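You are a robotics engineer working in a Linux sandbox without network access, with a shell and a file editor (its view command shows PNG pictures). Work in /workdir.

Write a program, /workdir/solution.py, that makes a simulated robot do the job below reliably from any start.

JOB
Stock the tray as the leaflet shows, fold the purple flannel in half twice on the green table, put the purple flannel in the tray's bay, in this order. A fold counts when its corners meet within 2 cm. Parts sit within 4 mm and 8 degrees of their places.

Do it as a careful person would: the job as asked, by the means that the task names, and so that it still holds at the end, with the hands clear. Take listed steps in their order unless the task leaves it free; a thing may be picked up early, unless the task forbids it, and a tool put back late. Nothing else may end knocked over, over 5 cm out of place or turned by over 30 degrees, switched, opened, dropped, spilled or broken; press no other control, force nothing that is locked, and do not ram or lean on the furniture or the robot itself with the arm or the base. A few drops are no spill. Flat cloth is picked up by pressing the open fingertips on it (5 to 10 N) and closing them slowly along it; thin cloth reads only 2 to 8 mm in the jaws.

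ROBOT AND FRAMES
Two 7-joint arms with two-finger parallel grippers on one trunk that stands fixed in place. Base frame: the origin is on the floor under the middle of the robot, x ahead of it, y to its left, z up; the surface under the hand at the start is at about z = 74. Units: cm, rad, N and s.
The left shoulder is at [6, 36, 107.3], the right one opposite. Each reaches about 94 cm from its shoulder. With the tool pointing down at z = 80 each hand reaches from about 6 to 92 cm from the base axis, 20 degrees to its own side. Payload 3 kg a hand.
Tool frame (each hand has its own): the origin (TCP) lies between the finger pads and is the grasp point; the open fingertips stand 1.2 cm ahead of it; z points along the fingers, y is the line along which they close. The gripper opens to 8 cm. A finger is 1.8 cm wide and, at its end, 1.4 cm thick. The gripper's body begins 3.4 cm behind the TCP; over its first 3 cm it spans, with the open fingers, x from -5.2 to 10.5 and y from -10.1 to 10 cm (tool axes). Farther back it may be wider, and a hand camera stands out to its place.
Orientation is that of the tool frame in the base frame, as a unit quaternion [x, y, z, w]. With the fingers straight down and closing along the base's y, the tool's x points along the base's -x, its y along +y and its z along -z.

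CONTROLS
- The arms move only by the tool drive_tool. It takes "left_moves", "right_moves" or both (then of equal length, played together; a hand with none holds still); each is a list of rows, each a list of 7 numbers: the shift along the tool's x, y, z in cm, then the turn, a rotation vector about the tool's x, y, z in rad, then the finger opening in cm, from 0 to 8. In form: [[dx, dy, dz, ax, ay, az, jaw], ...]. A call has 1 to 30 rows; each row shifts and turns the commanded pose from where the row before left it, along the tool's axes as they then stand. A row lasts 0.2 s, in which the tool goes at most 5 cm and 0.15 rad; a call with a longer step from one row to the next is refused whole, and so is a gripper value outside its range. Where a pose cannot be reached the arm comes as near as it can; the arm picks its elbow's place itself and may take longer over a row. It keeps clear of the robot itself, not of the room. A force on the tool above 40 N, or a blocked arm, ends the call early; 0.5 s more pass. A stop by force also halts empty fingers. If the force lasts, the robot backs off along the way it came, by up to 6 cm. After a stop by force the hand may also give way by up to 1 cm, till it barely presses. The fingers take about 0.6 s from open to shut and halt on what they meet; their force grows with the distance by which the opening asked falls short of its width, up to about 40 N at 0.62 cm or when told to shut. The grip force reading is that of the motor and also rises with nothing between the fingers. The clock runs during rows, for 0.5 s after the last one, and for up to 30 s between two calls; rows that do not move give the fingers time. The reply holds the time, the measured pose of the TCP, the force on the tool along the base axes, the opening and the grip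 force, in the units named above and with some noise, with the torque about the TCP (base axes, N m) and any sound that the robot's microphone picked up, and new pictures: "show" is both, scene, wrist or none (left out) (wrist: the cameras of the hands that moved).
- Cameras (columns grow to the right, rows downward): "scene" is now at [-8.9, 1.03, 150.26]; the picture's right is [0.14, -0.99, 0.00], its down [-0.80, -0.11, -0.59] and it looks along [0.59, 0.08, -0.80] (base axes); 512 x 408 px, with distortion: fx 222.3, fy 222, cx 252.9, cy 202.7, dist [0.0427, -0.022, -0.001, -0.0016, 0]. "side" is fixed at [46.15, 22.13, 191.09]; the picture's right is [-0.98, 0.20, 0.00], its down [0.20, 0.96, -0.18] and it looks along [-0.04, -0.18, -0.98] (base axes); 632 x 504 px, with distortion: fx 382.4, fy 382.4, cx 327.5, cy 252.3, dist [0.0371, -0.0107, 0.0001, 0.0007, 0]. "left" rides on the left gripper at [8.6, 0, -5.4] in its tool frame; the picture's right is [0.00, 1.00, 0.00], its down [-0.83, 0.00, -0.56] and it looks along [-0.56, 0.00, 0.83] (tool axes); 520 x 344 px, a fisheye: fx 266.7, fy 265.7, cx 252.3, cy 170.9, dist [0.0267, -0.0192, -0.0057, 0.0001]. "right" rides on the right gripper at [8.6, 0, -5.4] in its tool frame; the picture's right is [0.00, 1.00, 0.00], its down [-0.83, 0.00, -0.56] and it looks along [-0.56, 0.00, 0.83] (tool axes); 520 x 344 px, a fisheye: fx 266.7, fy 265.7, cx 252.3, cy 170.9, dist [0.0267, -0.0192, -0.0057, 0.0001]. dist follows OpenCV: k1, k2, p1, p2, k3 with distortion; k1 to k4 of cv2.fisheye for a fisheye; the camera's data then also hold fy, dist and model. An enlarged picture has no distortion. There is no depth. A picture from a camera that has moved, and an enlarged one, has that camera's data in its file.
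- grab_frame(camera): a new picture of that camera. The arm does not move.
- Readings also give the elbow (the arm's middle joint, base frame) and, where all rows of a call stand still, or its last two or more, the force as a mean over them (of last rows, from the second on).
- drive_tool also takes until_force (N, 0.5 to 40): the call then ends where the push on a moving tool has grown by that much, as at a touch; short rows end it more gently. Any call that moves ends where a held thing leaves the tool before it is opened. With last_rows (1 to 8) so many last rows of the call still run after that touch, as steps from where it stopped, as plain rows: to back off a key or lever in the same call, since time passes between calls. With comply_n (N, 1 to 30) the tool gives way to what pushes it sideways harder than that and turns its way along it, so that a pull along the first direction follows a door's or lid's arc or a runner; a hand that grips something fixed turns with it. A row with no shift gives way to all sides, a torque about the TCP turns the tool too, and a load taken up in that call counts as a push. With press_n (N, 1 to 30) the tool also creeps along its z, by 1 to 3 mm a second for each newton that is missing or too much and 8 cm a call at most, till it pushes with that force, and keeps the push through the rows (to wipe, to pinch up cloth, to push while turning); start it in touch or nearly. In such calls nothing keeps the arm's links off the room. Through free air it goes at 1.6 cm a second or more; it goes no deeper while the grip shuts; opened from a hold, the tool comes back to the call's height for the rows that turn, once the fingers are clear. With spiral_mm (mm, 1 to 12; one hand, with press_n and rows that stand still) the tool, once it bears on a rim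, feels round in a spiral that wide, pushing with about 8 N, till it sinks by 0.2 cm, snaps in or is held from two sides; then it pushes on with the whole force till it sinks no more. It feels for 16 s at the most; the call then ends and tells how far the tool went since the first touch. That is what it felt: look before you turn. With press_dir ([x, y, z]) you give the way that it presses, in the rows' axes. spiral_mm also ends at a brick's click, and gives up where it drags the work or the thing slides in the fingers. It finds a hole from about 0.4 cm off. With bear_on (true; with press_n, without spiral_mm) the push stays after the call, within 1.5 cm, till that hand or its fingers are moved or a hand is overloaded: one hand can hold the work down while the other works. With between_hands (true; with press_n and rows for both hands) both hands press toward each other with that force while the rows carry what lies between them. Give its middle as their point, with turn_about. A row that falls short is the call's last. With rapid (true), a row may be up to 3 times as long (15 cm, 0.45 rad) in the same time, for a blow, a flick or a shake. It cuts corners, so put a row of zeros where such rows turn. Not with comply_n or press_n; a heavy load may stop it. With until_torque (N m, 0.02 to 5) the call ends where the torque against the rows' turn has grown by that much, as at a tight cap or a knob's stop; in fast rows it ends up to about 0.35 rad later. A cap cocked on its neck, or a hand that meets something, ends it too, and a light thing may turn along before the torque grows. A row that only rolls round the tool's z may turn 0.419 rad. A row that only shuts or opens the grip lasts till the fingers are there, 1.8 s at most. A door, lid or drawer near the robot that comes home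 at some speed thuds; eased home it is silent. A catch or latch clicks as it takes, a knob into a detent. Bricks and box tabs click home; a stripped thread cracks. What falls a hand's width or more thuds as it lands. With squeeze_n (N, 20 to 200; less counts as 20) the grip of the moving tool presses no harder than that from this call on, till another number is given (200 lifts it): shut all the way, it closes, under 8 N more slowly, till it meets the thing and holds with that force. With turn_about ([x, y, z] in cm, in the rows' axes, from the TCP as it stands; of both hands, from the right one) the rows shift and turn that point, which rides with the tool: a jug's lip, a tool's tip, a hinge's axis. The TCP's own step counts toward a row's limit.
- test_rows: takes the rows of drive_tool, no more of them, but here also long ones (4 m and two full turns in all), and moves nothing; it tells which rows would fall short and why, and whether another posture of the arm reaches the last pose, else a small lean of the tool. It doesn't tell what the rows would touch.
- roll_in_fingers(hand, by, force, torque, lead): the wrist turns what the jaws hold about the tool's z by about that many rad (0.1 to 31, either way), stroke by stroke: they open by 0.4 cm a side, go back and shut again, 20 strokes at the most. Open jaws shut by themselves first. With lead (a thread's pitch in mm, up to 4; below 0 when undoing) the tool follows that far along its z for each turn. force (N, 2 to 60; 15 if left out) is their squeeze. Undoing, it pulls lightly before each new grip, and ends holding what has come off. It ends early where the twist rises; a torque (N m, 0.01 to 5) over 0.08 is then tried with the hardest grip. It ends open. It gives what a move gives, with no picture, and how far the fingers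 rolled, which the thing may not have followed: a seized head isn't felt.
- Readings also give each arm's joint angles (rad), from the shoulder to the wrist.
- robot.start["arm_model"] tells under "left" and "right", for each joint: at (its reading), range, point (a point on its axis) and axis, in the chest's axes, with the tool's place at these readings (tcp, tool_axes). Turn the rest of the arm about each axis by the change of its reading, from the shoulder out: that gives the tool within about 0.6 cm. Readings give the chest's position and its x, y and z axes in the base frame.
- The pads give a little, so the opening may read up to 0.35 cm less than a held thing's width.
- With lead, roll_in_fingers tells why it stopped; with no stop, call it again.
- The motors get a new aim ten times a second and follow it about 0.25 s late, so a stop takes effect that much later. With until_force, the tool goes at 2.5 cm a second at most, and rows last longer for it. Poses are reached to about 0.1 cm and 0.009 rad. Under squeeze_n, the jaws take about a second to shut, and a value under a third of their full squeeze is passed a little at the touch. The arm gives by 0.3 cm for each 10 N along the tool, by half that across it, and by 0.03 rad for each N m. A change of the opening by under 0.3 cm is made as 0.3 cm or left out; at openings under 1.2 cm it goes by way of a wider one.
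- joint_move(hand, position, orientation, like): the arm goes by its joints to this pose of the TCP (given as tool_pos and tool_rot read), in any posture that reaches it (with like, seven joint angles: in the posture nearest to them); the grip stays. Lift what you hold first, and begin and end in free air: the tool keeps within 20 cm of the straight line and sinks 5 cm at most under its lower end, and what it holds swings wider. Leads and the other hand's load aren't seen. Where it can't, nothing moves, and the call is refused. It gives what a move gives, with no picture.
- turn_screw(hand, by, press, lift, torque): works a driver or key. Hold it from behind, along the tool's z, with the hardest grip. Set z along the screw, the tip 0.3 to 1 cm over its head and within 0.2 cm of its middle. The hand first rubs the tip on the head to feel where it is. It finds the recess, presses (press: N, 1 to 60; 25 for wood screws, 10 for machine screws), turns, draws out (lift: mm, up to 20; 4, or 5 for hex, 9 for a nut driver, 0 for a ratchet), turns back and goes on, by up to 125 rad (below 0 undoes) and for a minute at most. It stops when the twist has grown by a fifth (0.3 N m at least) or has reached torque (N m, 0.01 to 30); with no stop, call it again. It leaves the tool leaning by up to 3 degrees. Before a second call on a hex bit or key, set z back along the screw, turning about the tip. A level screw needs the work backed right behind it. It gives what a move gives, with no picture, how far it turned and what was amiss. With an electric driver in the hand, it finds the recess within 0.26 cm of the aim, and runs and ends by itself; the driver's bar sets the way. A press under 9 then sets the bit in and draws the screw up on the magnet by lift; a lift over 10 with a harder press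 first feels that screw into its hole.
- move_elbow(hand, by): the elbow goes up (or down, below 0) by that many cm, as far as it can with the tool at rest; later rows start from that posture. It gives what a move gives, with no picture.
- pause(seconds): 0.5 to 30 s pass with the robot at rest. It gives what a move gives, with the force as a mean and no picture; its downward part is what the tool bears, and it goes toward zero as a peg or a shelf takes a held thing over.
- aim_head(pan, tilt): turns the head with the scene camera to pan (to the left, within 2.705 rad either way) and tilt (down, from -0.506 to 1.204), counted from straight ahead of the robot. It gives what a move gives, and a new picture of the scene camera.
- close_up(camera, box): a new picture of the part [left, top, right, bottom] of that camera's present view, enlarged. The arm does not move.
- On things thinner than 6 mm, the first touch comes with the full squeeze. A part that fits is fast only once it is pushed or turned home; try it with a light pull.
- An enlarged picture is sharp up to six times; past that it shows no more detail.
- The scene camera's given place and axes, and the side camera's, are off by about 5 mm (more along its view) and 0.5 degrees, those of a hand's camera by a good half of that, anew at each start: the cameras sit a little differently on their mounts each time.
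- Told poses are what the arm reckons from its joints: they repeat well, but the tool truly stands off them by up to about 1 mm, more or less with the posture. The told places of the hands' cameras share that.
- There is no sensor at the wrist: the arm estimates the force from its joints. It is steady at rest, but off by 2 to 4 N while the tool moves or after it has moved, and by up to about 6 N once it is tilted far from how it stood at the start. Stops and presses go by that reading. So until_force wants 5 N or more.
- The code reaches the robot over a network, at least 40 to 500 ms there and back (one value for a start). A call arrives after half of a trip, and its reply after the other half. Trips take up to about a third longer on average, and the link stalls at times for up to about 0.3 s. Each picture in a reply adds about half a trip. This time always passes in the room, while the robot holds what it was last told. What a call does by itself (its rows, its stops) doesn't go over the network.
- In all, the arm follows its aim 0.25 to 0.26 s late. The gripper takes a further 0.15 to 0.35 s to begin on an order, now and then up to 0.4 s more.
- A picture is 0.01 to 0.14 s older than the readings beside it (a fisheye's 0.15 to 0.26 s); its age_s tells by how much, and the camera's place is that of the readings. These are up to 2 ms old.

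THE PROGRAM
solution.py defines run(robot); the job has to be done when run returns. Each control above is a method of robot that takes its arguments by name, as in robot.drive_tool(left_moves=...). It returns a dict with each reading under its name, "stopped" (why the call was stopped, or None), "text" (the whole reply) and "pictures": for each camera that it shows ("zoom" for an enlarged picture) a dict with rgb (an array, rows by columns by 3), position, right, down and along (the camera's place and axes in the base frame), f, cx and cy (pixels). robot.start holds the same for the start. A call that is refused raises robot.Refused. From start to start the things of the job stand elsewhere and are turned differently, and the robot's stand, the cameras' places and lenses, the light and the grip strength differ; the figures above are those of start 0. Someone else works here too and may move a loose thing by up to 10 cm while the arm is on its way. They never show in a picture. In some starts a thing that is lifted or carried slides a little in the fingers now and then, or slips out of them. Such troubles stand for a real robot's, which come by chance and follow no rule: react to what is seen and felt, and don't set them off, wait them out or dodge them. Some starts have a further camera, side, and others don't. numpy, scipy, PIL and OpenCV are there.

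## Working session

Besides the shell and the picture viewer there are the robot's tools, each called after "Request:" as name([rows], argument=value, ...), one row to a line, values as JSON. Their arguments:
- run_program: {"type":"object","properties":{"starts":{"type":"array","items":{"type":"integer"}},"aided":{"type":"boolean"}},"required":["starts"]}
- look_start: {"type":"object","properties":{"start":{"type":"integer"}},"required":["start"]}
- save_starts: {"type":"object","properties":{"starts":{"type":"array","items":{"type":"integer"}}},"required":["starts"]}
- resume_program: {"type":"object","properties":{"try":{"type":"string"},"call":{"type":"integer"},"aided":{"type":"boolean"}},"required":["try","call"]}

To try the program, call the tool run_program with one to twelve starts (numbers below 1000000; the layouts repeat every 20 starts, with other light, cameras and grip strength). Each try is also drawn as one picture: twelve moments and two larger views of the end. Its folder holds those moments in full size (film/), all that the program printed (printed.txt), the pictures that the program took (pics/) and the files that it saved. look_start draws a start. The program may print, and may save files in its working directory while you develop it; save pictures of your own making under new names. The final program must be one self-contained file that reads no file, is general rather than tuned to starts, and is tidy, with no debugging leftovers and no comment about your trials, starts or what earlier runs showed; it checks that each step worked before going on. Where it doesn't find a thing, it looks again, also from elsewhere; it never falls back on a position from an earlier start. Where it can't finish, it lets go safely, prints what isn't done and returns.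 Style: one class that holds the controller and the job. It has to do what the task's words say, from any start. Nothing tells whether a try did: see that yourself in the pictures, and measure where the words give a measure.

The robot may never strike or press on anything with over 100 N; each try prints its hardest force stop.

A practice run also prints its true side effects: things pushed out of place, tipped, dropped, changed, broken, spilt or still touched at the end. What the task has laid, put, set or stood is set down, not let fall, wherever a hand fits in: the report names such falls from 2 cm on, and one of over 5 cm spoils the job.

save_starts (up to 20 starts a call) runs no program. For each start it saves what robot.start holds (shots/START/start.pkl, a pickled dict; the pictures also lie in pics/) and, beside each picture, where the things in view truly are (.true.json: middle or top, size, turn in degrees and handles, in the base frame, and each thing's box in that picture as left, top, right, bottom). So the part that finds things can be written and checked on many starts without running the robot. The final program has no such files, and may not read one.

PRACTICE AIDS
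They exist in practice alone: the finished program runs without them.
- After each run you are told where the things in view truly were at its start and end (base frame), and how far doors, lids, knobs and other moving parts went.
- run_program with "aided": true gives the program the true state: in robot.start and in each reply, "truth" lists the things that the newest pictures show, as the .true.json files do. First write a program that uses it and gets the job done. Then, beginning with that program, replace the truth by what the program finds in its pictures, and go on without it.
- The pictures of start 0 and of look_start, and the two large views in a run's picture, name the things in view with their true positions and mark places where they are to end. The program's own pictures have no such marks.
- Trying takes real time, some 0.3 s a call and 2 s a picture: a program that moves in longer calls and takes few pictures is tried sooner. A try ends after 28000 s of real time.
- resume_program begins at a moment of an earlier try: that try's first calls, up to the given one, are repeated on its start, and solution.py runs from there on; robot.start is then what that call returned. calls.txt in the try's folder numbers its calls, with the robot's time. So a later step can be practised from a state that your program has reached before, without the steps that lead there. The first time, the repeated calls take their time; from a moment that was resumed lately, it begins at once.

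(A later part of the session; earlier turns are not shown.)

Request:
run_program(starts=[20,25], aided=true)

```text
start 20: the program ran to its end; ended at 418 s after 292 calls; force stops 0; side effects: none; picture: runs/020_start20/film.png
truly, at the start (base frame, cm): little green bottle middle [38.7, 25.9, 78.0], turned 131.0 degrees; little pink bottle middle [53.0, -13.8, 78.0], turned 29.0 degrees; little black bottle middle [50.1, 39.7, 78.0], turned -39.0 degrees; little yellow bottle middle [46.9, -9.5, 78.0], turned 63.0 degrees; blue tumbler middle [36.1, 17.1, 78.0], turned -81.0 degrees; soap dish middle [35.9, 4.8, 75.0], turned 129.0 degrees; guest soap middle [40.2, -19.8, 75.2], turned 29.0 degrees; purple flannel middle [51.2, -33.7, 75.5], its own corners [[45.9, -31.4, 74.3], [48.0, -47.5, 74.4], [53.7, -43.0, 75.0], [59.5, -22.6, 74.3]], 39% lying open; green table top [68.4, -10.0, 74.0], turned -90.0 degrees; tray's bay top [55.4, 9.9, 74.6], turned -90.0 degrees; welcome tray middle [55.4, 17.0, 75.4], turned -90.0 degrees; leaflet middle [77.8, 30.3, 87.3], turned -90.0 degrees
truly, at the end (base frame, cm): little green bottle middle [63.5, 32.2, 78.6], turned -91.0 degrees; little pink bottle middle [58.2, 32.2, 78.6], turned -89.0 degrees; little black bottle middle [52.8, 32.2, 78.6], turned -90.0 degrees; little yellow bottle middle [47.4, 32.2, 78.6], turned -90.0 degrees; blue tumbler middle [60.6, 25.1, 78.6], turned -50.0 degrees; soap dish middle [55.4, 9.9, 75.6], turned 150.0 degrees; guest soap middle [50.2, 25.0, 75.8], turned 89.0 degrees; purple flannel middle [51.2, -33.7, 75.5], its own corners [[45.9, -31.4, 74.3], [48.0, -47.5, 74.4], [53.7, -43.0, 75.0], [59.5, -22.6, 74.3]], 39% lying open; green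 table top [68.4, -10.0, 74.0], turned -90.0 degrees; tray's bay top [55.4, 9.8, 74.6], turned -90.0 degrees
Not in its place in the tray: dish
Not in its place in the tray: soap

start 25: the program ran to its end; ended at 589 s after 340 calls; force stops 0; side effects: none; picture: runs/020_start25/film.png
truly, at the start (base frame, cm): little green bottle middle [40.3, 41.5, 78.0], turned 28.0 degrees; little pink bottle middle [32.2, 32.5, 78.0], turned -89.0 degrees; little black bottle middle [35.1, 41.7, 78.0], turned -120.0 degrees; little yellow bottle middle [30.7, 25.0, 78.0], turned 122.0 degrees; blue tumbler middle [36.3, 16.6, 78.0], turned -85.0 degrees; soap dish middle [38.8, 29.1, 75.0], turned -165.0 degrees; guest soap middle [36.8, 3.5, 75.2], turned 164.0 degrees; purple flannel middle [47.6, -34.4, 75.7], its own corners [[44.0, -30.0, 74.3], [37.0, -44.0, 74.4], [46.4, -41.7, 75.0], [59.8, -29.4, 74.3]], 39% lying open; green table top [68.4, -5.0, 74.0], turned -90.0 degrees; tray's bay top [55.4, 14.8, 74.6], turned -90.0 degrees; welcome tray middle [55.4, 22.0, 75.4], turned -90.0 degrees; leaflet middle [87.7, 11.8, 87.3], turned -106.0 degrees
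truly, at the end (base frame, cm): little green bottle middle [63.5, 37.1, 78.6], turned -89.0 degrees; little pink bottle middle [58.2, 37.1, 78.6], turned -91.0 degrees; little black bottle middle [52.8, 37.1, 78.6], turned -89.0 degrees; little yellow bottle middle [47.4, 37.3, 78.6], turned -90.0 degrees; blue tumbler middle [60.6, 30.2, 78.6], turned -87.0 degrees; soap dish middle [55.5, 14.9, 75.6], turned -121.0 degrees; guest soap middle [33.4, 1.6, 75.8], turned -139.0 degrees; purple flannel middle [47.6, -34.4, 75.7], its own corners [[44.0, -30.0, 74.3], [37.0, -44.0, 74.4], [46.4, -41.7, 75.0], [59.8, -29.4, 74.3]], 39% lying open; green table top [68.4, -5.0, 74.0], turned -90.0 degrees; tray's bay top [55.4, 14.8, 74.6], turned -90.0 degrees
Not in its place in the tray: dish
Not in its place in the tray: soap
```

```bash
cd /workdir; grep -v survey runs/020_start20/log.txt | sed 's/  */ /g' | cut -c1-130 | head -120
```

```text
calibrate left [-0.04 -0.22 -0.02 0.36 -0.01 0.14] 0.97 E[0.1 0.13 0. ] y0 t0/0
calibrate scene [ 0.26 -0.02 -0.58 0.01 -0.05 0.09] 1.00 E[0.1 0.13 0. ] y0 t0/0
yellow t 28.1
 plan cost 1.6 pitch 0 yaw -18 place yaw 30
 sight yellow 0.86 E[ 0.08 -0.03 0. ] y9 t0/0
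 plan cost 1.9 pitch 0 yaw -168 place yaw 30
 sight yellow 0.80 E[ 0.06 -0.1 0. ] y2 t0/0
 held 0.66 0.78 0.78 dev [ 0.1 -0.03 -0.27][-0. -0. -0.] E[ 0.18 -0.14 0.23] y2 t0/0
 grip 2.57 41.3
 held 0.68 0.85 0.43 dev [ 0.12 0.02 -0.22][ 0. -0. 3.] E[-0.02 -0.02 0.16] y-0 t0/0
 tray 0.99 E[0.07 0.17 0. ] y0 t0/0
 down (0, 0) above 0.17 [-1.1, -1.8, 2.3]
 tray 0.93 E[0.18 0.12 0. ] y0 t0/0
 sight yellow 0.65 E[0.09 0.06 0. ] y4 t0/0
 check [-0.04 -0.05 0. ] turn 4.0
black t 68.2
 plan cost 0.8 pitch 0 yaw -95 spot
 sight black 0.76 E[0.12 0.06 0. ] y36 t0/0
 plan cost 0.8 pitch 0 yaw -93 spot
 sight black 0.76 E[0.1 0.04 0. ] y36 t0/0
 held 0.85 0.69 0.71 dev [-0.15 0.03 0.21][ 0. -1. -1.] E[ 0.11 -0.12 -0.18] y37 t1/0
 grip 2.57 41.5
 held 0.60 0.80 0.55 dev [-0.04 0.05 0.06][ 0. -1. 0.] E[ 0.11 -0.05 -0.05] y37 t2/0
 down (0, 0) above -0.06 [-3.0, -1.1, -0.3]
 sight black 0.72 E[ 0.09 -0.01 0. ] y42 t0/0
 check [-2.6 22.23 0. ] turn 154.4
pink t 92.0
 plan cost 1.2 pitch 0 yaw -87 place yaw -40
 sight pink 0.77 E[ 0.1 -0. 0. ] y-25 t0/0
 plan cost 1.6 pitch 0 yaw 44 place yaw -50
 sight pink 0.72 E[0.04 0.05 0. ] y0 t0/0
 plan cost 1.5 pitch 0 yaw 169 place yaw 50
 sight pink 0.76 E[ 0.01 -0.04 0. ] y1 t0/0
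 held 0.70 0.74 0.74 dev [ 0.07 0.06 -0.24][-0. -0. -0.] E[ 0.1 -0.07 0.17] y1 t0/0
 grip 2.61 40.6
 held 0.56 0.87 0.64 dev [ 0.07 0.05 -0.25][-0. -0. 1.] E[-0.05 0.01 0.19] y-0 t0/0
 tray 1.00 E[0.07 0.15 0. ] y0 t0/0
 down (0, 0) above 0.20 [-3.1, 0.1, -0.2]
 tray 0.97 E[0.07 0.13 0. ] y0 t0/0
 sight pink 0.68 E[-0.04 0.07 0. ] y2 t0/0
 check [-0.02 -0.04 0. ] turn 3.1
green t 131.4
 plan cost 2.4 pitch 0 yaw 13 place yaw 30
 sight green 0.85 E[ 0.03 -0.02 0. ] y-19 t0/0
 plan cost 2.7 pitch 0 yaw 172 place yaw -30
 sight green 0.80 E[-0.03 -0.07 0. ] y-1 t0/0
 plan cost 2.1 pitch 0 yaw -100 place yaw 40
 sight green 0.72 E[ 0.07 -0.09 0. ] y3 t0/0
 held 0.72 0.77 0.52 dev [ 0.08 -0.05 -0.11][-0. -0. -0.] E[ 0.09 -0.03 0.15] y3 t0/0
 grip 2.61 41.1
 held 0.67 0.79 0.62 dev [ 0.05 0.04 -0.07][-0. 0. 1.] E[-0.02 0.09 0.1 ] y1 t0/1
 tray 0.93 E[0.16 0.1 0. ] y0 t0/0
 down (0, 0) above 0.15 [-3.7, -0.5, 0.0]
 tray 0.91 E[0.09 0.13 0. ] y0 t0/0
 sight green 0.70 E[0.07 0.07 0. ] y2 t0/0
 check [-0.02 -0.02 0. ] turn 1.1
black t 164.3
 plan cost 1.7 pitch 0 yaw -176 place yaw 30
 sight black 0.74 E[ 0.06 -0.09 0. ] y1 t0/0
 plan cost 2.0 pitch 0 yaw 154 place yaw 40
 sight black 0.75 E[ 0.02 -0.06 0. ] y3 t0/0
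 held 0.63 0.80 0.80 dev [ 0.12 -0.05 -0.29][ 0. -0. 1.] E[ 0.16 -0.15 0.23] y2 t0/0
 grip 2.61 41.4
 held 0.62 0.85 0.53 dev [ 0.1 0.01 -0.24][ 1. -0. 2.] E[-0.07 -0.07 0.22] y1 t1/1
 tray 0.95 E[0.06 0.13 0. ] y0 t0/0
 down (0, 0) above 0.17 [-1.5, -1.5, 0.8]
 tray 1.00 E[0.07 0.15 0. ] y0 t0/0
 sight black 0.67 E[0.03 0.07 0. ] y2 t0/0
 check [-0.08 -0.02 0. ] turn 2.3
tumbler t 197.3
 plan cost 2.1 pitch 0 yaw -30 place yaw 0
 sight tumbler 0.79 E[0.07 0.04 0. ] y0 t0/0
 held 0.83 0.74 0.49 dev [0.09 0.1 0.06][-0. -0. 3.] E[0.07 0.08 0. ] y0 t0/0
 grip 5.18 40.7
 held 0.74 0.83 0.79 dev [ 0.1 0.02 -0.12][-0. -0. 0.] E[0.04 0.07 0.05] y0 t0/0
 tray 0.94 E[0.07 0.1 0. ] y0 t0/0
 down (0, 0) above 0.05 [-2.5, -0.4, -2.2]
 tray 0.95 E[0.1 0.11 0. ] y-0 t0/0
 sight tumbler 0.85 E[0.06 0.05 0. ] y0 t0/0
 check [-0.05 -0.06 0. ] turn 0.0
dish t 217.9
 plan cost 0.4 pitch 0 yaw -51 spot
 sight dish 0.86 E[0.07 0.07 0. ] y-0 t0/0
 held 0.60 0.70 0.55 dev [ 0.04 0.09 -0.01][-0. 0. -0.] E[0.12 0.09 0.02] y-0 t0/0
 grip 0.2 40.6
 held 0.83 0.76 0.74 dev [-0.09 -0.01 -0.01][ 0. 1. -0.] E[ 0.2 -0.01 0.01] y0 t1/0
 down (0, 0) above 0.09 [-1.6, -1.0, 0.6]
 sight dish 0.89 E[-0.01 0.04 0. ] y0 t0/0
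 check [ 4.9 -15.29 0. ] turn 60.1
dish t 236.5
 plan cost 0.4 pitch 0 yaw -30 spot
 sight dish 0.90 E[0.04 0.02 0. ] y0 t0/0
 held 0.64 0.83 0.83 dev [-0.21 0.06 0.04][-0. 1. -1.] E[ 0.18 0.01 -0. ] y1 t1/0
 grip 0.2 40.7
 held 0.84 0.70 0.71 dev [-0.13 0.03 0.01][ 0. -0. -0.] E[ 0.15 0.03 -0.03] y0 t0/0
 down (0, 0) above -0.00 [-1.5, -1.2, 0.4]
 sight dish 0.88 E[-0. 0.04 0. ] y1 t0/0
 check [ 4.9 -15.29 0. ] turn 59.9
dish t 252.7
 plan cost 0.4 pitch 0 yaw -30 spot
 sight dish 0.88 E[-0. 0.06 0. ] y1 t0/0
 held 0.67 0.78 0.79 dev [-0.11 -0.03 -0. ][-0. -0. 0.] E[0.04 0.06 0. ] y1 t0/0
 grip 0.2 41.1
 held 0.82 0.76 0.77 dev [-0.24 0.02 -0.02][ 0. 1. -0.] E[ 0.16 -0.02 0.03] y-0 t1/0
 down (0, 0) above 0.05 [-2.2, -0.2, -0.8]
 sight dish 0.88 E[0.09 0.01 0. ] y-0 t0/0
 check [ 4.99 -15.32 0. ] turn 60.0
dish t 268.5
 plan cost 0.4 pitch 0 yaw -30 spot
 sight dish 0.88 E[0.07 0.01 0. ] y-0 t0/0
 held 0.63 0.80 0.52 dev [-0.1 0.08 0.02][-0. 2. -0.] E[0.2 0.01 0.02] y0 t2/0
 grip 0.2 41.0
 held 0.84 0.76 0.76 dev [-0.1 -0.01 -0.01][-0. 1. 0.] E[ 0.2 -0. 0.04] y0 t1/0
 down (0, 0) above 0.10 [-1.1, -0.5, -0.6]
 sight dish 0.88 E[ 0.09 -0.05 0. ] y-0 t0/0
 check [ 4.99 -15.28 0. ] turn 59.8
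dish t 284.4
 plan cost 0.4 pitch 0 yaw -30 spot
 sight dish 0.88 E[ 0.07 -0.01 0. ] y-0 t0/0
 held 0.63 0.75 0.74 dev [ 0. -0. -0.04][-0. -0. 0.] E[ 0.06 -0.02 0. ] y-0 t0/0
```

```bash
cd /workdir; ls; wc -l src/*.py; cat src/a_vision.py
```

```text
base.py
build.py
cam.py
e1.py
e10.py
e11.py
e12.py
e2.py
e3.py
e4.py
e5.py
e6.py
e7.py
e8.py
e9.py
ed.py
fitlib.py
g1.py
g2.py
g3.py
g4.py
g5.py
m.py
mont.py
pics
runs
shots
solution.py
src
start0
summ.py
t1.py
t2.py
v
  524 src/a_vision.py
   58 src/b_plan.py
  537 src/c_job.py
    0 src/d_cloth.py
    9 src/e_main.py
   34 src/z_debug.py
 1162 total
"""Stocks the welcome tray as the leaflet shows, folds the flannel twice and lays it in the tray's bay.

Lengths are in cm and angles in degrees; a pose is a 4x4 matrix, in the base frame unless said otherwise.
"""
import itertools
from types import SimpleNamespace

import cv2
import numpy as np
from numpy.linalg import inv, norm
from scipy.optimize import linear_sum_assignment
from scipy.spatial.transform import Rotation

TABLE = 74.0
UP = np.array([0.0, 0.0, 1.0])


# ---------------------------------------------------------------- geometry

def unit(v):
    v = np.asarray(v, float)
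    return v / (norm(v, axis=-1, keepdims=True) + 1e-12)


def heading(v):
    return np.degrees(np.arctan2(v[1], v[0]))


def bearing(angle):
    return np.array([np.cos(np.radians(angle)), np.sin(np.radians(angle))])


def wrap(angle, about=0.0, period=360.0):
    return (angle - about + period / 2) % period - period / 2 + about


def at(xy, z):
    """The point or points xy at the height z."""
    xy = np.asarray(xy, float)[..., :2]
    return np.concatenate([xy, np.full(xy.shape[:-1] + (1,), z)], -1)


def grid(*axes):
    return np.stack(np.meshgrid(*axes, indexing='ij'), -1).astype(float)


def span(half, step):
    return np.arange(-round(half / step), round(half / step) + 1) * step


def pose(place=(0, 0, 0), turn=(0, 0, 0)):
    X = np.eye(4)
    X[:3, :3] = Rotation.from_rotvec(np.radians(turn)).as_matrix()
    X[:3, 3] = place
    return X


def standing(xy, yaw, z=TABLE):
    return pose(at(xy, z), (0, 0, yaw))


def apply(X, points):
    return np.asarray(points, float) @ X[:3, :3].T + X[:3, 3]


def raised(X, by):
    return pose((0, 0, by)) @ X


def tilt_of(X):
    return np.degrees(np.arccos(np.clip(X[2, 2], -1, 1)))


def apart(A, B):
    """The distance and the angle between two poses."""
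    return norm(A[:3, 3] - B[:3, 3]), np.degrees(Rotation.from_matrix(A[:3, :3].T @ B[:3, :3]).magnitude())


def hand_pose(place, yaw, lean=(0, 0)):
    """Fingers down, the hand camera looking toward yaw, then the fingertips swung by the level vector lean."""
    return pose(place, (lean[1], -lean[0], 0)) @ pose(turn=(0, 0, yaw)) @ pose(turn=(0, 180, 0))


def yaw_and_lean(X):
    lean = unit(X[:2, 2]) * (180 - tilt_of(X))
    return heading(-(pose(turn=(-lean[1], lean[0], 0)) @ X)[:3, 0]), lean


def ring(a, b, corner, z, count=32):
    """A level rectangle of half sides a and b with rounded corners; a circle when all three are equal."""
    u = bearing((np.arange(count) + 0.5) * 360 / count).T
    return at(np.sign(u) * (np.array([a, b]) - corner) + corner * u, z)


def disc(radius, z):
    return ring(radius, radius, radius, z)


def trace(corners, count, closed=True):
    """Evenly spaced points along a polygon, with their tangents."""
    corners = np.asarray(corners, float)
    if closed:
        corners = np.vstack([corners, corners[:1]])
    steps = np.diff(corners, axis=0)
    ends = np.cumsum(norm(steps, axis=1))
    way = (np.arange(count) + 0.5) / count * ends[-1]
    side = np.searchsorted(ends, way)
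    tangents = unit(steps)[side]
    return corners[side + 1] - (ends[side] - way)[:, None] * tangents, tangents


def joined(lines):
    return np.vstack([line[0] for line in lines]), np.vstack([line[1] for line in lines])


def box_distance(box, points):
    X, low, high = box
    local = apply(inv(X), points)
    return norm(np.maximum(np.maximum(low - local, local - high), 0), axis=-1)


def hidden(eye, points, boxes, margin=0.15):
    """Which points lie in or behind one of the boxes (pose, low corner, high corner), seen from eye."""
    covered = np.zeros(points.shape[:-1], bool)
    for X, low, high in boxes:
        start = apply(inv(X), eye)
        ray = apply(inv(X), points) - start + 1e-9
        a, b = (np.array(low) - margin - start) / ray, (np.array(high) + margin - start) / ray
        enter, leave = np.minimum(a, b).max(-1), np.maximum(a, b).min(-1)
        covered |= (enter < leave) & (enter < 1) & (leave > 0)
    return covered


# ---------------------------------------------------------------- the things of the job

def make_shape(pieces, rims, half, height):
    """A part: convex pieces and top rims about the middle of its foot; its long side or label points along x."""
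    pieces = [np.vstack(rings) for rings in pieces]
    wall = [ring(half[0], half[1], min(half[1], 0.8 if half[0] > half[1] else 9), z, 16)
            for z in np.linspace(0, height, int(height) + 2)]
    return SimpleNamespace(pieces=pieces, rims=rims, half=half, height=height, round=half[0] == half[1],
                           low=np.array([-half[0], -half[1], 0]), high=np.array([*half, height]),
                           middle=np.array([0, 0, height / 2]), skin=np.vstack(wall))


BOTTLE = make_shape([[disc(1.25, 0), disc(1.32, 0.1), disc(1.32, 6), disc(1, 6.7)], [disc(1, 6.7), disc(1, 8)]],
                    [disc(1, 8)], (1.33, 1.33), 8)
TUMBLER = make_shape([[disc(2.45, 0), disc(2.7, 8)]], [disc(2.7, 8), disc(2.44, 8)], (2.7, 2.7), 8)
DISH = make_shape([[ring(3.55, 2.35, 0.8, 0), ring(3.7, 2.5, 0.9, 0.25), ring(3.7, 2.5, 0.9, 2)]],
                  [ring(3.7, 2.5, 0.9, 2), ring(3.44, 2.24, 0.65, 2)], (3.7, 2.5), 2)
SOAP = make_shape([[ring(2.8 - inset, 1.8 - inset, 0.6 - inset, z) for inset, z in
                    ((0.45, 0), (0.13, 0.13), (0, 0.45), (0, 1.95), (0.13, 2.27), (0.45, 2.4))]], [], (2.8, 1.8), 2.4)
BOTTLES = ('yellow', 'black', 'pink', 'green')
SHAPES = {**dict.fromkeys(BOTTLES, BOTTLE), 'tumbler': TUMBLER, 'dish': DISH, 'soap': SOAP}
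LABEL_ARC, LABEL_RADIUS, LABEL_LOW, LABEL_HIGH = 73, 1.35, 2.5, 5.5

# The tray's frame lies under its middle, with x from the front to the back and the bottles' holes toward +y.
FLOOR, DECK, WALL = 0.6, 2.2, 2.8
HOLES = [(x, 15.1) for x in (-8.1, -2.7, 2.7, 8.1)]
TUMBLER_HOLE, RECESS, BAY = (5.2, 8.1), (-5.0, 8.12), (0.0, -7.15)
TRAY_EDGES = joined(
    [trace(disc(1.43, DECK) + at(hole, 0), 20) for hole in HOLES]
    + [trace(disc(2.6, DECK) + at(TUMBLER_HOLE, 0), 32),
       trace(ring(3.82, 2.64, 0, 1.4, 4) + at(RECESS, 0), 28),
       trace(at([(-10.9, 17.9), (10.9, 17.9), (10.9, 4)], DECK), 28, closed=False),
       trace(at([(-11, 3), (-11, -18), (11, -18), (11, 3)], WALL), 45, closed=False),
       trace(at([(-10, 3.05), (10, 3.05)], WALL), 12, closed=False)])
TRAY_SKIN = np.vstack([trace(at([(-11, 3.4), (-11, -18), (11, -18), (11, 3.4)], WALL), 90)[0],
                       at(grid(span(11, 1), np.arange(13, 18.5)), DECK).reshape(-1, 3),
                       at(grid(np.arange(12), np.arange(4, 13)), DECK).reshape(-1, 3),
                       at(grid(np.arange(-11, 0), np.arange(4, 13)), 1.4).reshape(-1, 3)])

# The leaflet's frame lies at the middle of its foot, with x toward its back; FACE turns that frame into its face.
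FACE = pose(turn=(0, 28, 0))
FACE_HALF, FACE_HEIGHT = 21.0, 29.8
FACE_CORNERS = apply(FACE, [(0, FACE_HALF, 0), (0, -FACE_HALF, 0), (0, -FACE_HALF, FACE_HEIGHT),
                            (0, FACE_HALF, FACE_HEIGHT)])
LEAFLET_SKIN = apply(FACE, grid([0], span(FACE_HALF, 1.5), np.linspace(0, FACE_HEIGHT, 21)).reshape(-1, 3))

# Mean and spread of log(red / green), log(blue / green) and log(brightness), each taken relative to the table's.
COLOURS = {
    'table': ((0, 0, -0.1), (0.04, 0.05, 0.45)),
    'yellow': ((0.26, -0.9, 0.15), (0.07, 0.25, 0.4)),
    'black': ((0.07, 0.06, -1.25), (0.07, 0.1, 0.4)),
    'pink': ((0.5, 0.18, 0.15), (0.15, 0.08, 0.35)),
    'green': ((-0.45, -0.38, -0.35), (0.17, 0.13, 0.45)),
    'tumbler': ((-0.35, 0.35, -0.6), (0.22, 0.16, 0.8)),
    'dish': ((0.11, 0.08, 0.25), (0.04, 0.05, 0.3)),
    'soap': ((0.19, -0.12, 0.35), (0.04, 0.06, 0.28)),
    'wood': ((0.35, -0.4, -0.1), (0.09, 0.14, 0.55)),
    'flannel': ((0.38, 0.6, -0.5), (0.12, 0.17, 0.7)),
    'floor': ((0.6, -0.08, -0.6), (0.12, 0.1, 0.45)),
}
TABLE_COLOUR = np.array([-0.09, -0.15, 5.0], np.float32)


def hand_boxes(X, gap):
    """Boxes around the fingers, then the palm, then the rest of a hand at X."""
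    boxes = []
    for wide, thick, near, far in ((0.95, 1.5, -0.6, 1.2), (1.05, 2.1, -1.8, -0.6), (1.1, 2.7, -3.4, -1.8)):
        boxes.append((X, (-wide, gap / 2, near), (wide, gap / 2 + thick, far)))
        boxes.append((X, (-wide, -gap / 2 - thick, near), (wide, -gap / 2, far)))
    return boxes + [(X, (-3.2, -10.2, -12), (3.2, 10.2, -3.4)), (X, (-5.2, -5, -22), (5.2, 5, -3.4)),
                    (X, (0, -5, -12), (10.5, 5, -3.4))]


# ---------------------------------------------------------------- pictures

def log_colour(rgb):
    level = np.log(np.asarray(rgb, np.float32) + 6)
    return np.stack([level[..., 0] - level[..., 1], level[..., 2] - level[..., 1], level.max(-1)], -1)


def colour_maps(rgb):
    """For each colour of the job, how likely each pixel is to show it."""
    colour = log_colour(cv2.GaussianBlur(rgb, (0, 0), 0.6))
    table = TABLE_COLOUR
    for width in ((0.09, 0.16, 0.8), (0.05, 0.08, 0.5)):
        green = (abs(colour - table) < width).all(-1) & (colour[..., 0] < -0.03) & (rgb.max(-1) < 250)
        if green.mean() > 0.05:
            table = np.median(colour[green], axis=0)
    odds = {name: np.exp(-0.5 * (((colour - table - np.float32(mean)) / np.float32(spread)) ** 2).sum(-1))
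            for name, (mean, spread) in COLOURS.items()}
    total = sum(odds.values()) + 0.003
    return {name: odd / total for name, odd in odds.items()}


def make_view(picture, mount, boxes=()):
    """mount is the camera's true offset and turn from its told place; boxes are what stands in its way."""
    rgb = np.ascontiguousarray(picture['rgb'], np.uint8)
    view = SimpleNamespace(picture=picture, rgb=rgb, mount=mount, boxes=list(boxes), colours=colour_maps(rgb),
                           tone=cv2.GaussianBlur(np.sqrt(rgb.astype(np.float32) / 255 + 0.01), (0, 0), 0.8))
    view.eye = camera_frame(view)[0]
    return view


def camera_frame(view):
    told = np.array([view.picture[axis] for axis in ('right', 'down', 'along')], float)
    return view.picture['position'] + view.mount[:3] @ told, pose(turn=view.mount[3:])[:3, :3] @ told


def project(view, points):
    eye, axes = camera_frame(view)
    x, y, z = np.moveaxis((np.asarray(points, float) - eye) @ axes.T, -1, 0)
    lens = view.picture
    k = lens.get('dist')
    if lens.get('model') == 'fisheye':
        r = np.hypot(x, y) + 1e-9
        t = np.minimum(np.arctan2(r, z), 1.4)
        scale = t * (1 + t ** 2 * (k[0] + t ** 2 * (k[1] + t ** 2 * (k[2] + t ** 2 * k[3])))) / r
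        a, b = x * scale, y * scale
    else:
        a, b = x / np.maximum(z, 0.1), y / np.maximum(z, 0.1)
        if k is not None:
            r2 = np.minimum(a * a + b * b, 3)
            scale = 1 + r2 * (k[0] + r2 * (k[1] + r2 * k[4]))
            a, b = (a * scale + 2 * k[2] * a * b + k[3] * (r2 + 2 * a * a),
                    b * scale + k[2] * (r2 + 2 * b * b) + 2 * k[3] * a * b)
    return np.stack([lens['cx'] + lens['f'] * a, lens['cy'] + lens.get('fy', lens['f']) * b], -1)


def sample(image, pixels):
    rows = pixels.reshape(-1, pixels.shape[-2], 2).astype(np.float32)
    values = cv2.remap(image, rows, None, cv2.INTER_LINEAR, borderMode=cv2.BORDER_REPLICATE)
    return values.reshape(pixels.shape[:-1] + image.shape[2:])


def in_picture(view, pixels):
    return ((pixels > 4) & (pixels < np.array(view.rgb.shape[1::-1]) - 5)).all(-1)


def in_sight(view, points, boxes=()):
    return in_picture(view, project(view, points)) & ~hidden(view.eye, points, view.boxes + list(boxes))


def share(view, name, points, boxes=()):
    """How likely the view shows that colour at each point; zero where it can't see the point."""
    return sample(view.colours[name], project(view, points)) * in_sight(view, points, boxes)


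def pixels_and_normals(view, points, tangents):
    pixels = project(view, points)
    along = unit(project(view, points + 0.05 * tangents) - pixels)
    return pixels, np.stack([-along[:, 1], along[:, 0]], 1)


def nearest_edges(view, points, tangents, reach):
    """For points of a line, the picture's edge within reach pixels across it: places, normals and weights."""
    pixels, normals = pixels_and_normals(view, points, tangents)
    offsets = span(reach + 1, 0.5)
    across = pixels[:, None] + offsets[None, :, None] * normals[:, None]
    along = normals[:, None, ::-1] * (1, -1)
    profile = sum(sample(view.tone, across + step * along) for step in (-1.5, 0, 1.5)) / 3
    slope = norm(profile[:, 2:] - profile[:, :-2], axis=-1)
    before, here, after, offsets = slope[:, :-2], slope[:, 1:-1], slope[:, 2:], offsets[2:-2]
    merit = here * np.exp(-0.5 * (offsets / reach) ** 2) * (here >= before) * (here >= after)
    best = np.arange(len(points)), merit.argmax(1)
    bend = np.minimum(before[best] - 2 * here[best] + after[best], -1e-6)
    shift = offsets[best[1]] + np.clip(0.25 * (before[best] - after[best]) / bend, -0.5, 0.5)
    return pixels + shift[:, None] * normals, normals, np.minimum(here[best] / 0.03, 1) * (merit[best] > 0)


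def fit_edges(views, lines, place, spread, reaches, boxes=()):
    """Robust least squares of a model's lines on the edges in the views.

    place(x) gives the model's pose for the parameters x, which are expected at zero within spread, and
    lines(view, pose) its lines. Returns x and the share of the lines in sight that found their edge.
    """
    spread = np.array(spread, float)
    x, support = np.zeros(len(spread)), 0.0
    for reach in reaches:
        X = place(x)
        matches = []
        for view in views:
            points, tangents = lines(view, X)
            seen = in_sight(view, apply(X, points), boxes)
            if seen.sum() > 5:
                points, tangents = points[seen], tangents[seen]
                matches.append((view, points, *nearest_edges(view, apply(X, points), tangents @ X[:3, :3].T, reach)))
        if not matches:
            return x, 0.0

        def misses(trial):
            Y = place(trial)
            return np.concatenate([((project(m[0], apply(Y, m[1])) - m[2]) * m[3]).sum(1) for m in matches])

        strength, miss = np.concatenate([m[4] for m in matches]), misses(x)
        slopes = np.stack([(misses(x + step) - miss) * 100 for step in np.diag(spread) / 100], 1)
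        change = np.zeros(len(x))
        for _ in range(6):
            weight = strength / (1 + ((miss + slopes @ change) / (0.3 * reach)) ** 2)
            change = -np.linalg.solve(slopes.T @ (weight[:, None] * slopes) + np.eye(len(x)),
                                      slopes.T @ (weight * miss) + x / spread)
        x = x + change * spread
        support = (strength * (abs(misses(x)) < 1.2)).sum() / max(len(miss), 30)
    return x, support


def fit_flat(views, lines, X, reaches, spread=(0.5, 0.5, 4), boxes=()):
    """Fits the place and yaw of a thing that rests at about X."""
    def place(x):
        return pose(X[:3, 3] + at(x, 0), (0, 0, x[2])) @ pose(-X[:3, 3]) @ X

    x, support = fit_edges(views, lines, place, spread, reaches, boxes)
    return place(x), support


def search(view, lines, poses, shifts, colour=None, middle=None, boxes=()):
    """Tries each pose with each shift; returns the best by contrast across its lines and colour within them."""
    best = (-1.0, poses[0])
    step = np.sort(norm(shifts - shifts[0], axis=1))[1]
    for X in poses:
        points, tangents = lines(view, X)
        points, tangents = apply(X, points), tangents @ X[:3, :3].T
        seen = ~hidden(view.eye, points, view.boxes + list(boxes))
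        if seen.sum() < 10:
            continue
        points, tangents = points[seen], tangents[seen]
        across = pixels_and_normals(view, points, tangents)[1]
        across *= max(1.2, 0.7 * step * view.picture['f'] / norm(points.mean(0) - view.eye))
        pixels = project(view, points + shifts[:, None])
        merit = np.minimum(norm(sample(view.tone, pixels + across) - sample(view.tone, pixels - across), axis=-1)
                           / 0.15, 1)
        if colour:
            inner = 0.75 * points + 0.25 * apply(X, middle) + shifts[:, None]
            merit = 0.6 * merit + 0.4 * sample(view.colours[colour], project(view, inner))
        inside = in_picture(view, pixels)
        merit = (merit * inside).sum(1) / np.maximum(inside.sum(1), 0.6 * len(seen))
        if merit.max() > best[0]:
            best = (merit.max(), pose(shifts[merit.argmax()]) @ X)
    return best


def level_shifts(half, step):
    return at(grid(span(half, step), span(half, step)).reshape(-1, 2), 0)


def part_lines(shape, label=False):
    """The lines function of a part: its outline, the rims that face the eye and perhaps its label's edges."""
    def lines(view, X):
        eye = apply(inv(X), view.eye)
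        look = unit(shape.middle - eye)
        plane = np.linalg.svd(look[None])[2][1:]

        def flat(points):
            return ((points - eye) @ plane.T / ((points - eye) @ look)[:, None] * 1000).astype(np.float32)

        found, nearer = [], []
        for piece in sorted(shape.pieces, key=lambda piece: norm(piece.mean(0) - eye)):
            hull = piece[cv2.convexHull(flat(piece), returnPoints=False).ravel()]
            points, tangents = trace(hull, int(np.clip(8 * np.ptp(piece, axis=0).max(), 24, 56)))
            free = [all(cv2.pointPolygonTest(other, tuple(map(float, p)), False) < 0 for other in nearer)
                    for p in flat(points)]
            found.append((points[free], tangents[free]))
            nearer.append(flat(hull))
        found += [trace(rim, 28) for rim in shape.rims if eye[2] > rim[0, 2] + 0.5]
        if label:
            arc = LABEL_RADIUS * bearing(np.linspace(-LABEL_ARC, LABEL_ARC, 20)).T
            points, tangents = trace(np.vstack([at(arc, LABEL_LOW), at(arc[::-1], LABEL_HIGH)]), 60)
            facing = (unit(points[:, :2]) * unit(eye[:2] - points[:, :2])).sum(1) > 0.35
            found.append((points[facing], tangents[facing]))
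        return joined(found)
    return lines


def tray_lines(view, X):
    return TRAY_EDGES


def label_votes(view, X, boxes=()):
    """For each whole degree, how well the view agrees with the label of the bottle at X facing that way."""
    angles = np.arange(360.0)
    around = LABEL_RADIUS * bearing(angles).T

    def band(heights):
        points = apply(X, np.stack([at(around, z) for z in heights]))
        return np.median(sample(view.tone, project(view, points)), axis=0), in_sight(view, points, boxes).all(0)

    (paper, paper_seen), (bare, bare_seen) = band(np.linspace(4.4, 5.3, 10)), band(np.linspace(5.68, 5.9, 3))
    facing = (unit(around) * unit(apply(inv(X), view.eye)[:2] - around)).sum(1) > 0.35
    vote = np.clip(((paper - bare).max(1) - 0.07) / 0.04, -1, 1) * (facing & paper_seen & bare_seen)
    return np.where(abs(wrap(angles[:, None] - angles)) < LABEL_ARC, 1, -1) @ vote


def label_turn(votes):
    """The turn that the votes ask for, and how far off it may be."""
    likely = np.flatnonzero(votes >= votes.max() - 4)
    turn = heading(bearing(likely).sum(1))
    return turn, abs(wrap(likely - turn)).max()


def resting_poses(shape, xy, z, fallen):
    """The ways in which a part can rest with its middle over xy."""
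    if not fallen:
        return [standing(xy, yaw, z) for yaw in ([0] if shape.round else range(0, 180, 10))]
    if shape.round:
        return [standing(xy, yaw, z + shape.half[1]) @ pose(turn=(0, 90, 0)) @ pose(-shape.middle)
                for yaw in range(0, 360, 12)]
    return [standing(xy, yaw, z + shape.half[1]) @ pose(turn=(90, 0, 0)) @ pose(-shape.middle)
            for yaw in range(0, 180, 10)]


def colour_spots(view, name, centre, half, boxes=()):
    """Places on the table, best first, where the view shows a patch of that part's colour and size."""
    shape, cell = SHAPES[name], 0.4
    points = at(grid(span(half[0], cell), span(half[1], cell)) + centre[:2], TABLE + 0.6 * shape.height)
    pixels, seen = project(view, points), in_sight(view, points, boxes)
    own = sample(view.colours[name], pixels) * seen
    ground = sample(view.colours['table'] + view.colours['wood'] + view.colours['flannel'], pixels)
    size = 0.6 * shape.half[1] / cell
    merit = ((cv2.GaussianBlur(own, (0, 0), size) - cv2.GaussianBlur(own, (0, 0), 3.5 * size))
             * np.minimum(cv2.GaussianBlur(ground, (0, 0), 3 / cell) / 0.5, 1))
    peaks = np.argwhere((merit == cv2.dilate(merit, np.ones((15, 15), np.uint8))) & (merit > 0.08))
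    return [points[tuple(peak)][:2] for peak in sorted(peaks, key=lambda peak: -merit[tuple(peak)])[:3]]


def match_part(view, name, xy, z, fallen=False, boxes=()):
    """The best pose of a part that rests near xy, and its merit from 0 to 1."""
    shape = SHAPES[name]
    lines = part_lines(shape)
    X = search(view, lines, resting_poses(shape, xy, z, fallen), level_shifts(2.1, 0.3), name, shape.middle, boxes)[1]
    merit, X = search(view, lines, [X], level_shifts(0.4, 0.1), name, shape.middle, boxes)
    X, support = fit_flat([view], lines, X, (4, 3, 2), boxes=boxes)
    return (merit + support) / 2, X


def find_tray(view):
    cell = 0.4
    points = at(grid(np.arange(15, 110, cell), np.arange(-70, 75, cell)), TABLE + DECK)
    wood = cv2.morphologyEx(np.uint8(share(view, 'wood', points) > 0.4), cv2.MORPH_CLOSE, np.ones((3, 3), np.uint8))
    count, labels, stats, _ = cv2.connectedComponentsWithStats(
        cv2.morphologyEx(wood, cv2.MORPH_OPEN, np.ones((13, 13), np.uint8)))
    if count < 2:
        return None
    patch = points[labels == 1 + stats[1:, cv2.CC_STAT_AREA].argmax()][:, :2]
    centre, (first, second), angle = cv2.minAreaRect(np.float32(patch))
    poses = [standing(centre, angle + 90 * (first > second) + half + turn) for half in (0, 180) for turn in span(6, 2)]
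    X, support = fit_flat([view], tray_lines, search(view, tray_lines, poses, level_shifts(4, 0.4))[1], (3, 2, 2))
    return X if support > 0.4 else None


def find_leaflet(view):
    """Looks for a sheet of the leaflet's size, paler and less green than what lies around it."""
    colour = log_colour(view.rgb)
    paper = np.float32((view.colours['table'] < 0.3) & (abs(colour[..., 0] - 0.06) < 0.12)
                       & (abs(colour[..., 1] + 0.1) < 0.17) & (colour[..., 2] > 4.5))
    edge, tangents = trace(FACE_CORNERS, 40)
    outward = np.cross(FACE[:3, 0], tangents)
    outward *= np.sign((edge - edge.mean(0)) @ outward[0])[0]
    best = (0.35, None)
    feet = at(grid(np.arange(45, 110, 1.2), np.arange(-45, 65, 1.2)).reshape(-1, 1, 2), TABLE)
    for yaw in span(36, 4):
        inner, outer = (sample(paper, project(view, feet + apply(pose(turn=(0, 0, yaw)), edge + way * outward)))
                        for way in (-0.9, 1.5))
        merit = (inner - outer).mean(1)
        if merit.max() > best[0]:
            best = (merit.max(), standing(feet[merit.argmax(), 0], yaw))
    if best[1] is None:
        return None
    return fit_flat([view], lambda view, X: trace(FACE_CORNERS, 80), best[1], (3, 2), (1, 1, 3))[0]


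def read_leaflet(view, leaflet):
    """The bottles from the front hole to the back one, by the dots in the leaflet's drawing from above."""
    points = apply(leaflet @ FACE, grid([0], span(FACE_HALF, 0.1), np.arange(0, FACE_HEIGHT, 0.1))[0])
    colour = log_colour(sample(view.rgb, project(view, points)))
    colour -= np.median(colour[colour[..., 2] > np.percentile(colour[..., 2], 60)], axis=0)
    brown = np.uint8((colour[..., 0] > 0.15) & (colour[..., 1] < -0.25))
    brown = cv2.morphologyEx(cv2.morphologyEx(brown, cv2.MORPH_CLOSE, np.ones((5, 5), np.uint8)),
                             cv2.MORPH_OPEN, np.ones((3, 3), np.uint8))
    count, _, stats, _ = cv2.connectedComponentsWithStats(brown)
    if count < 2:
        return None
    front, right, depth, width, _ = stats[1 + stats[1:, cv2.CC_STAT_AREA].argmax()]
    if abs(width / depth - 36 / 22) > 0.2:
        return None
    dots = []
    for x, y in HOLES:
        row, column = int(right + (y + 18) / 36 * width), int(front + (x + 11) / 22 * depth)
        dots.append(np.median(colour[row - 1:row + 2, column - 1:column + 2].reshape(-1, 3), axis=0))
    inks = np.array([(0.2, -0.75, -0.4), (0, 0, -1.7), (0.5, 0.1, -0.4), (-0.5, -0.4, -1)])
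    cost = norm((np.array(dots)[:, None] - inks) * (1, 1, 0.5), axis=-1)
    chosen = linear_sum_assignment(cost)[1]
    return [BOTTLES[i] for i in chosen] if cost[range(4), chosen].max() < 0.6 else None
```

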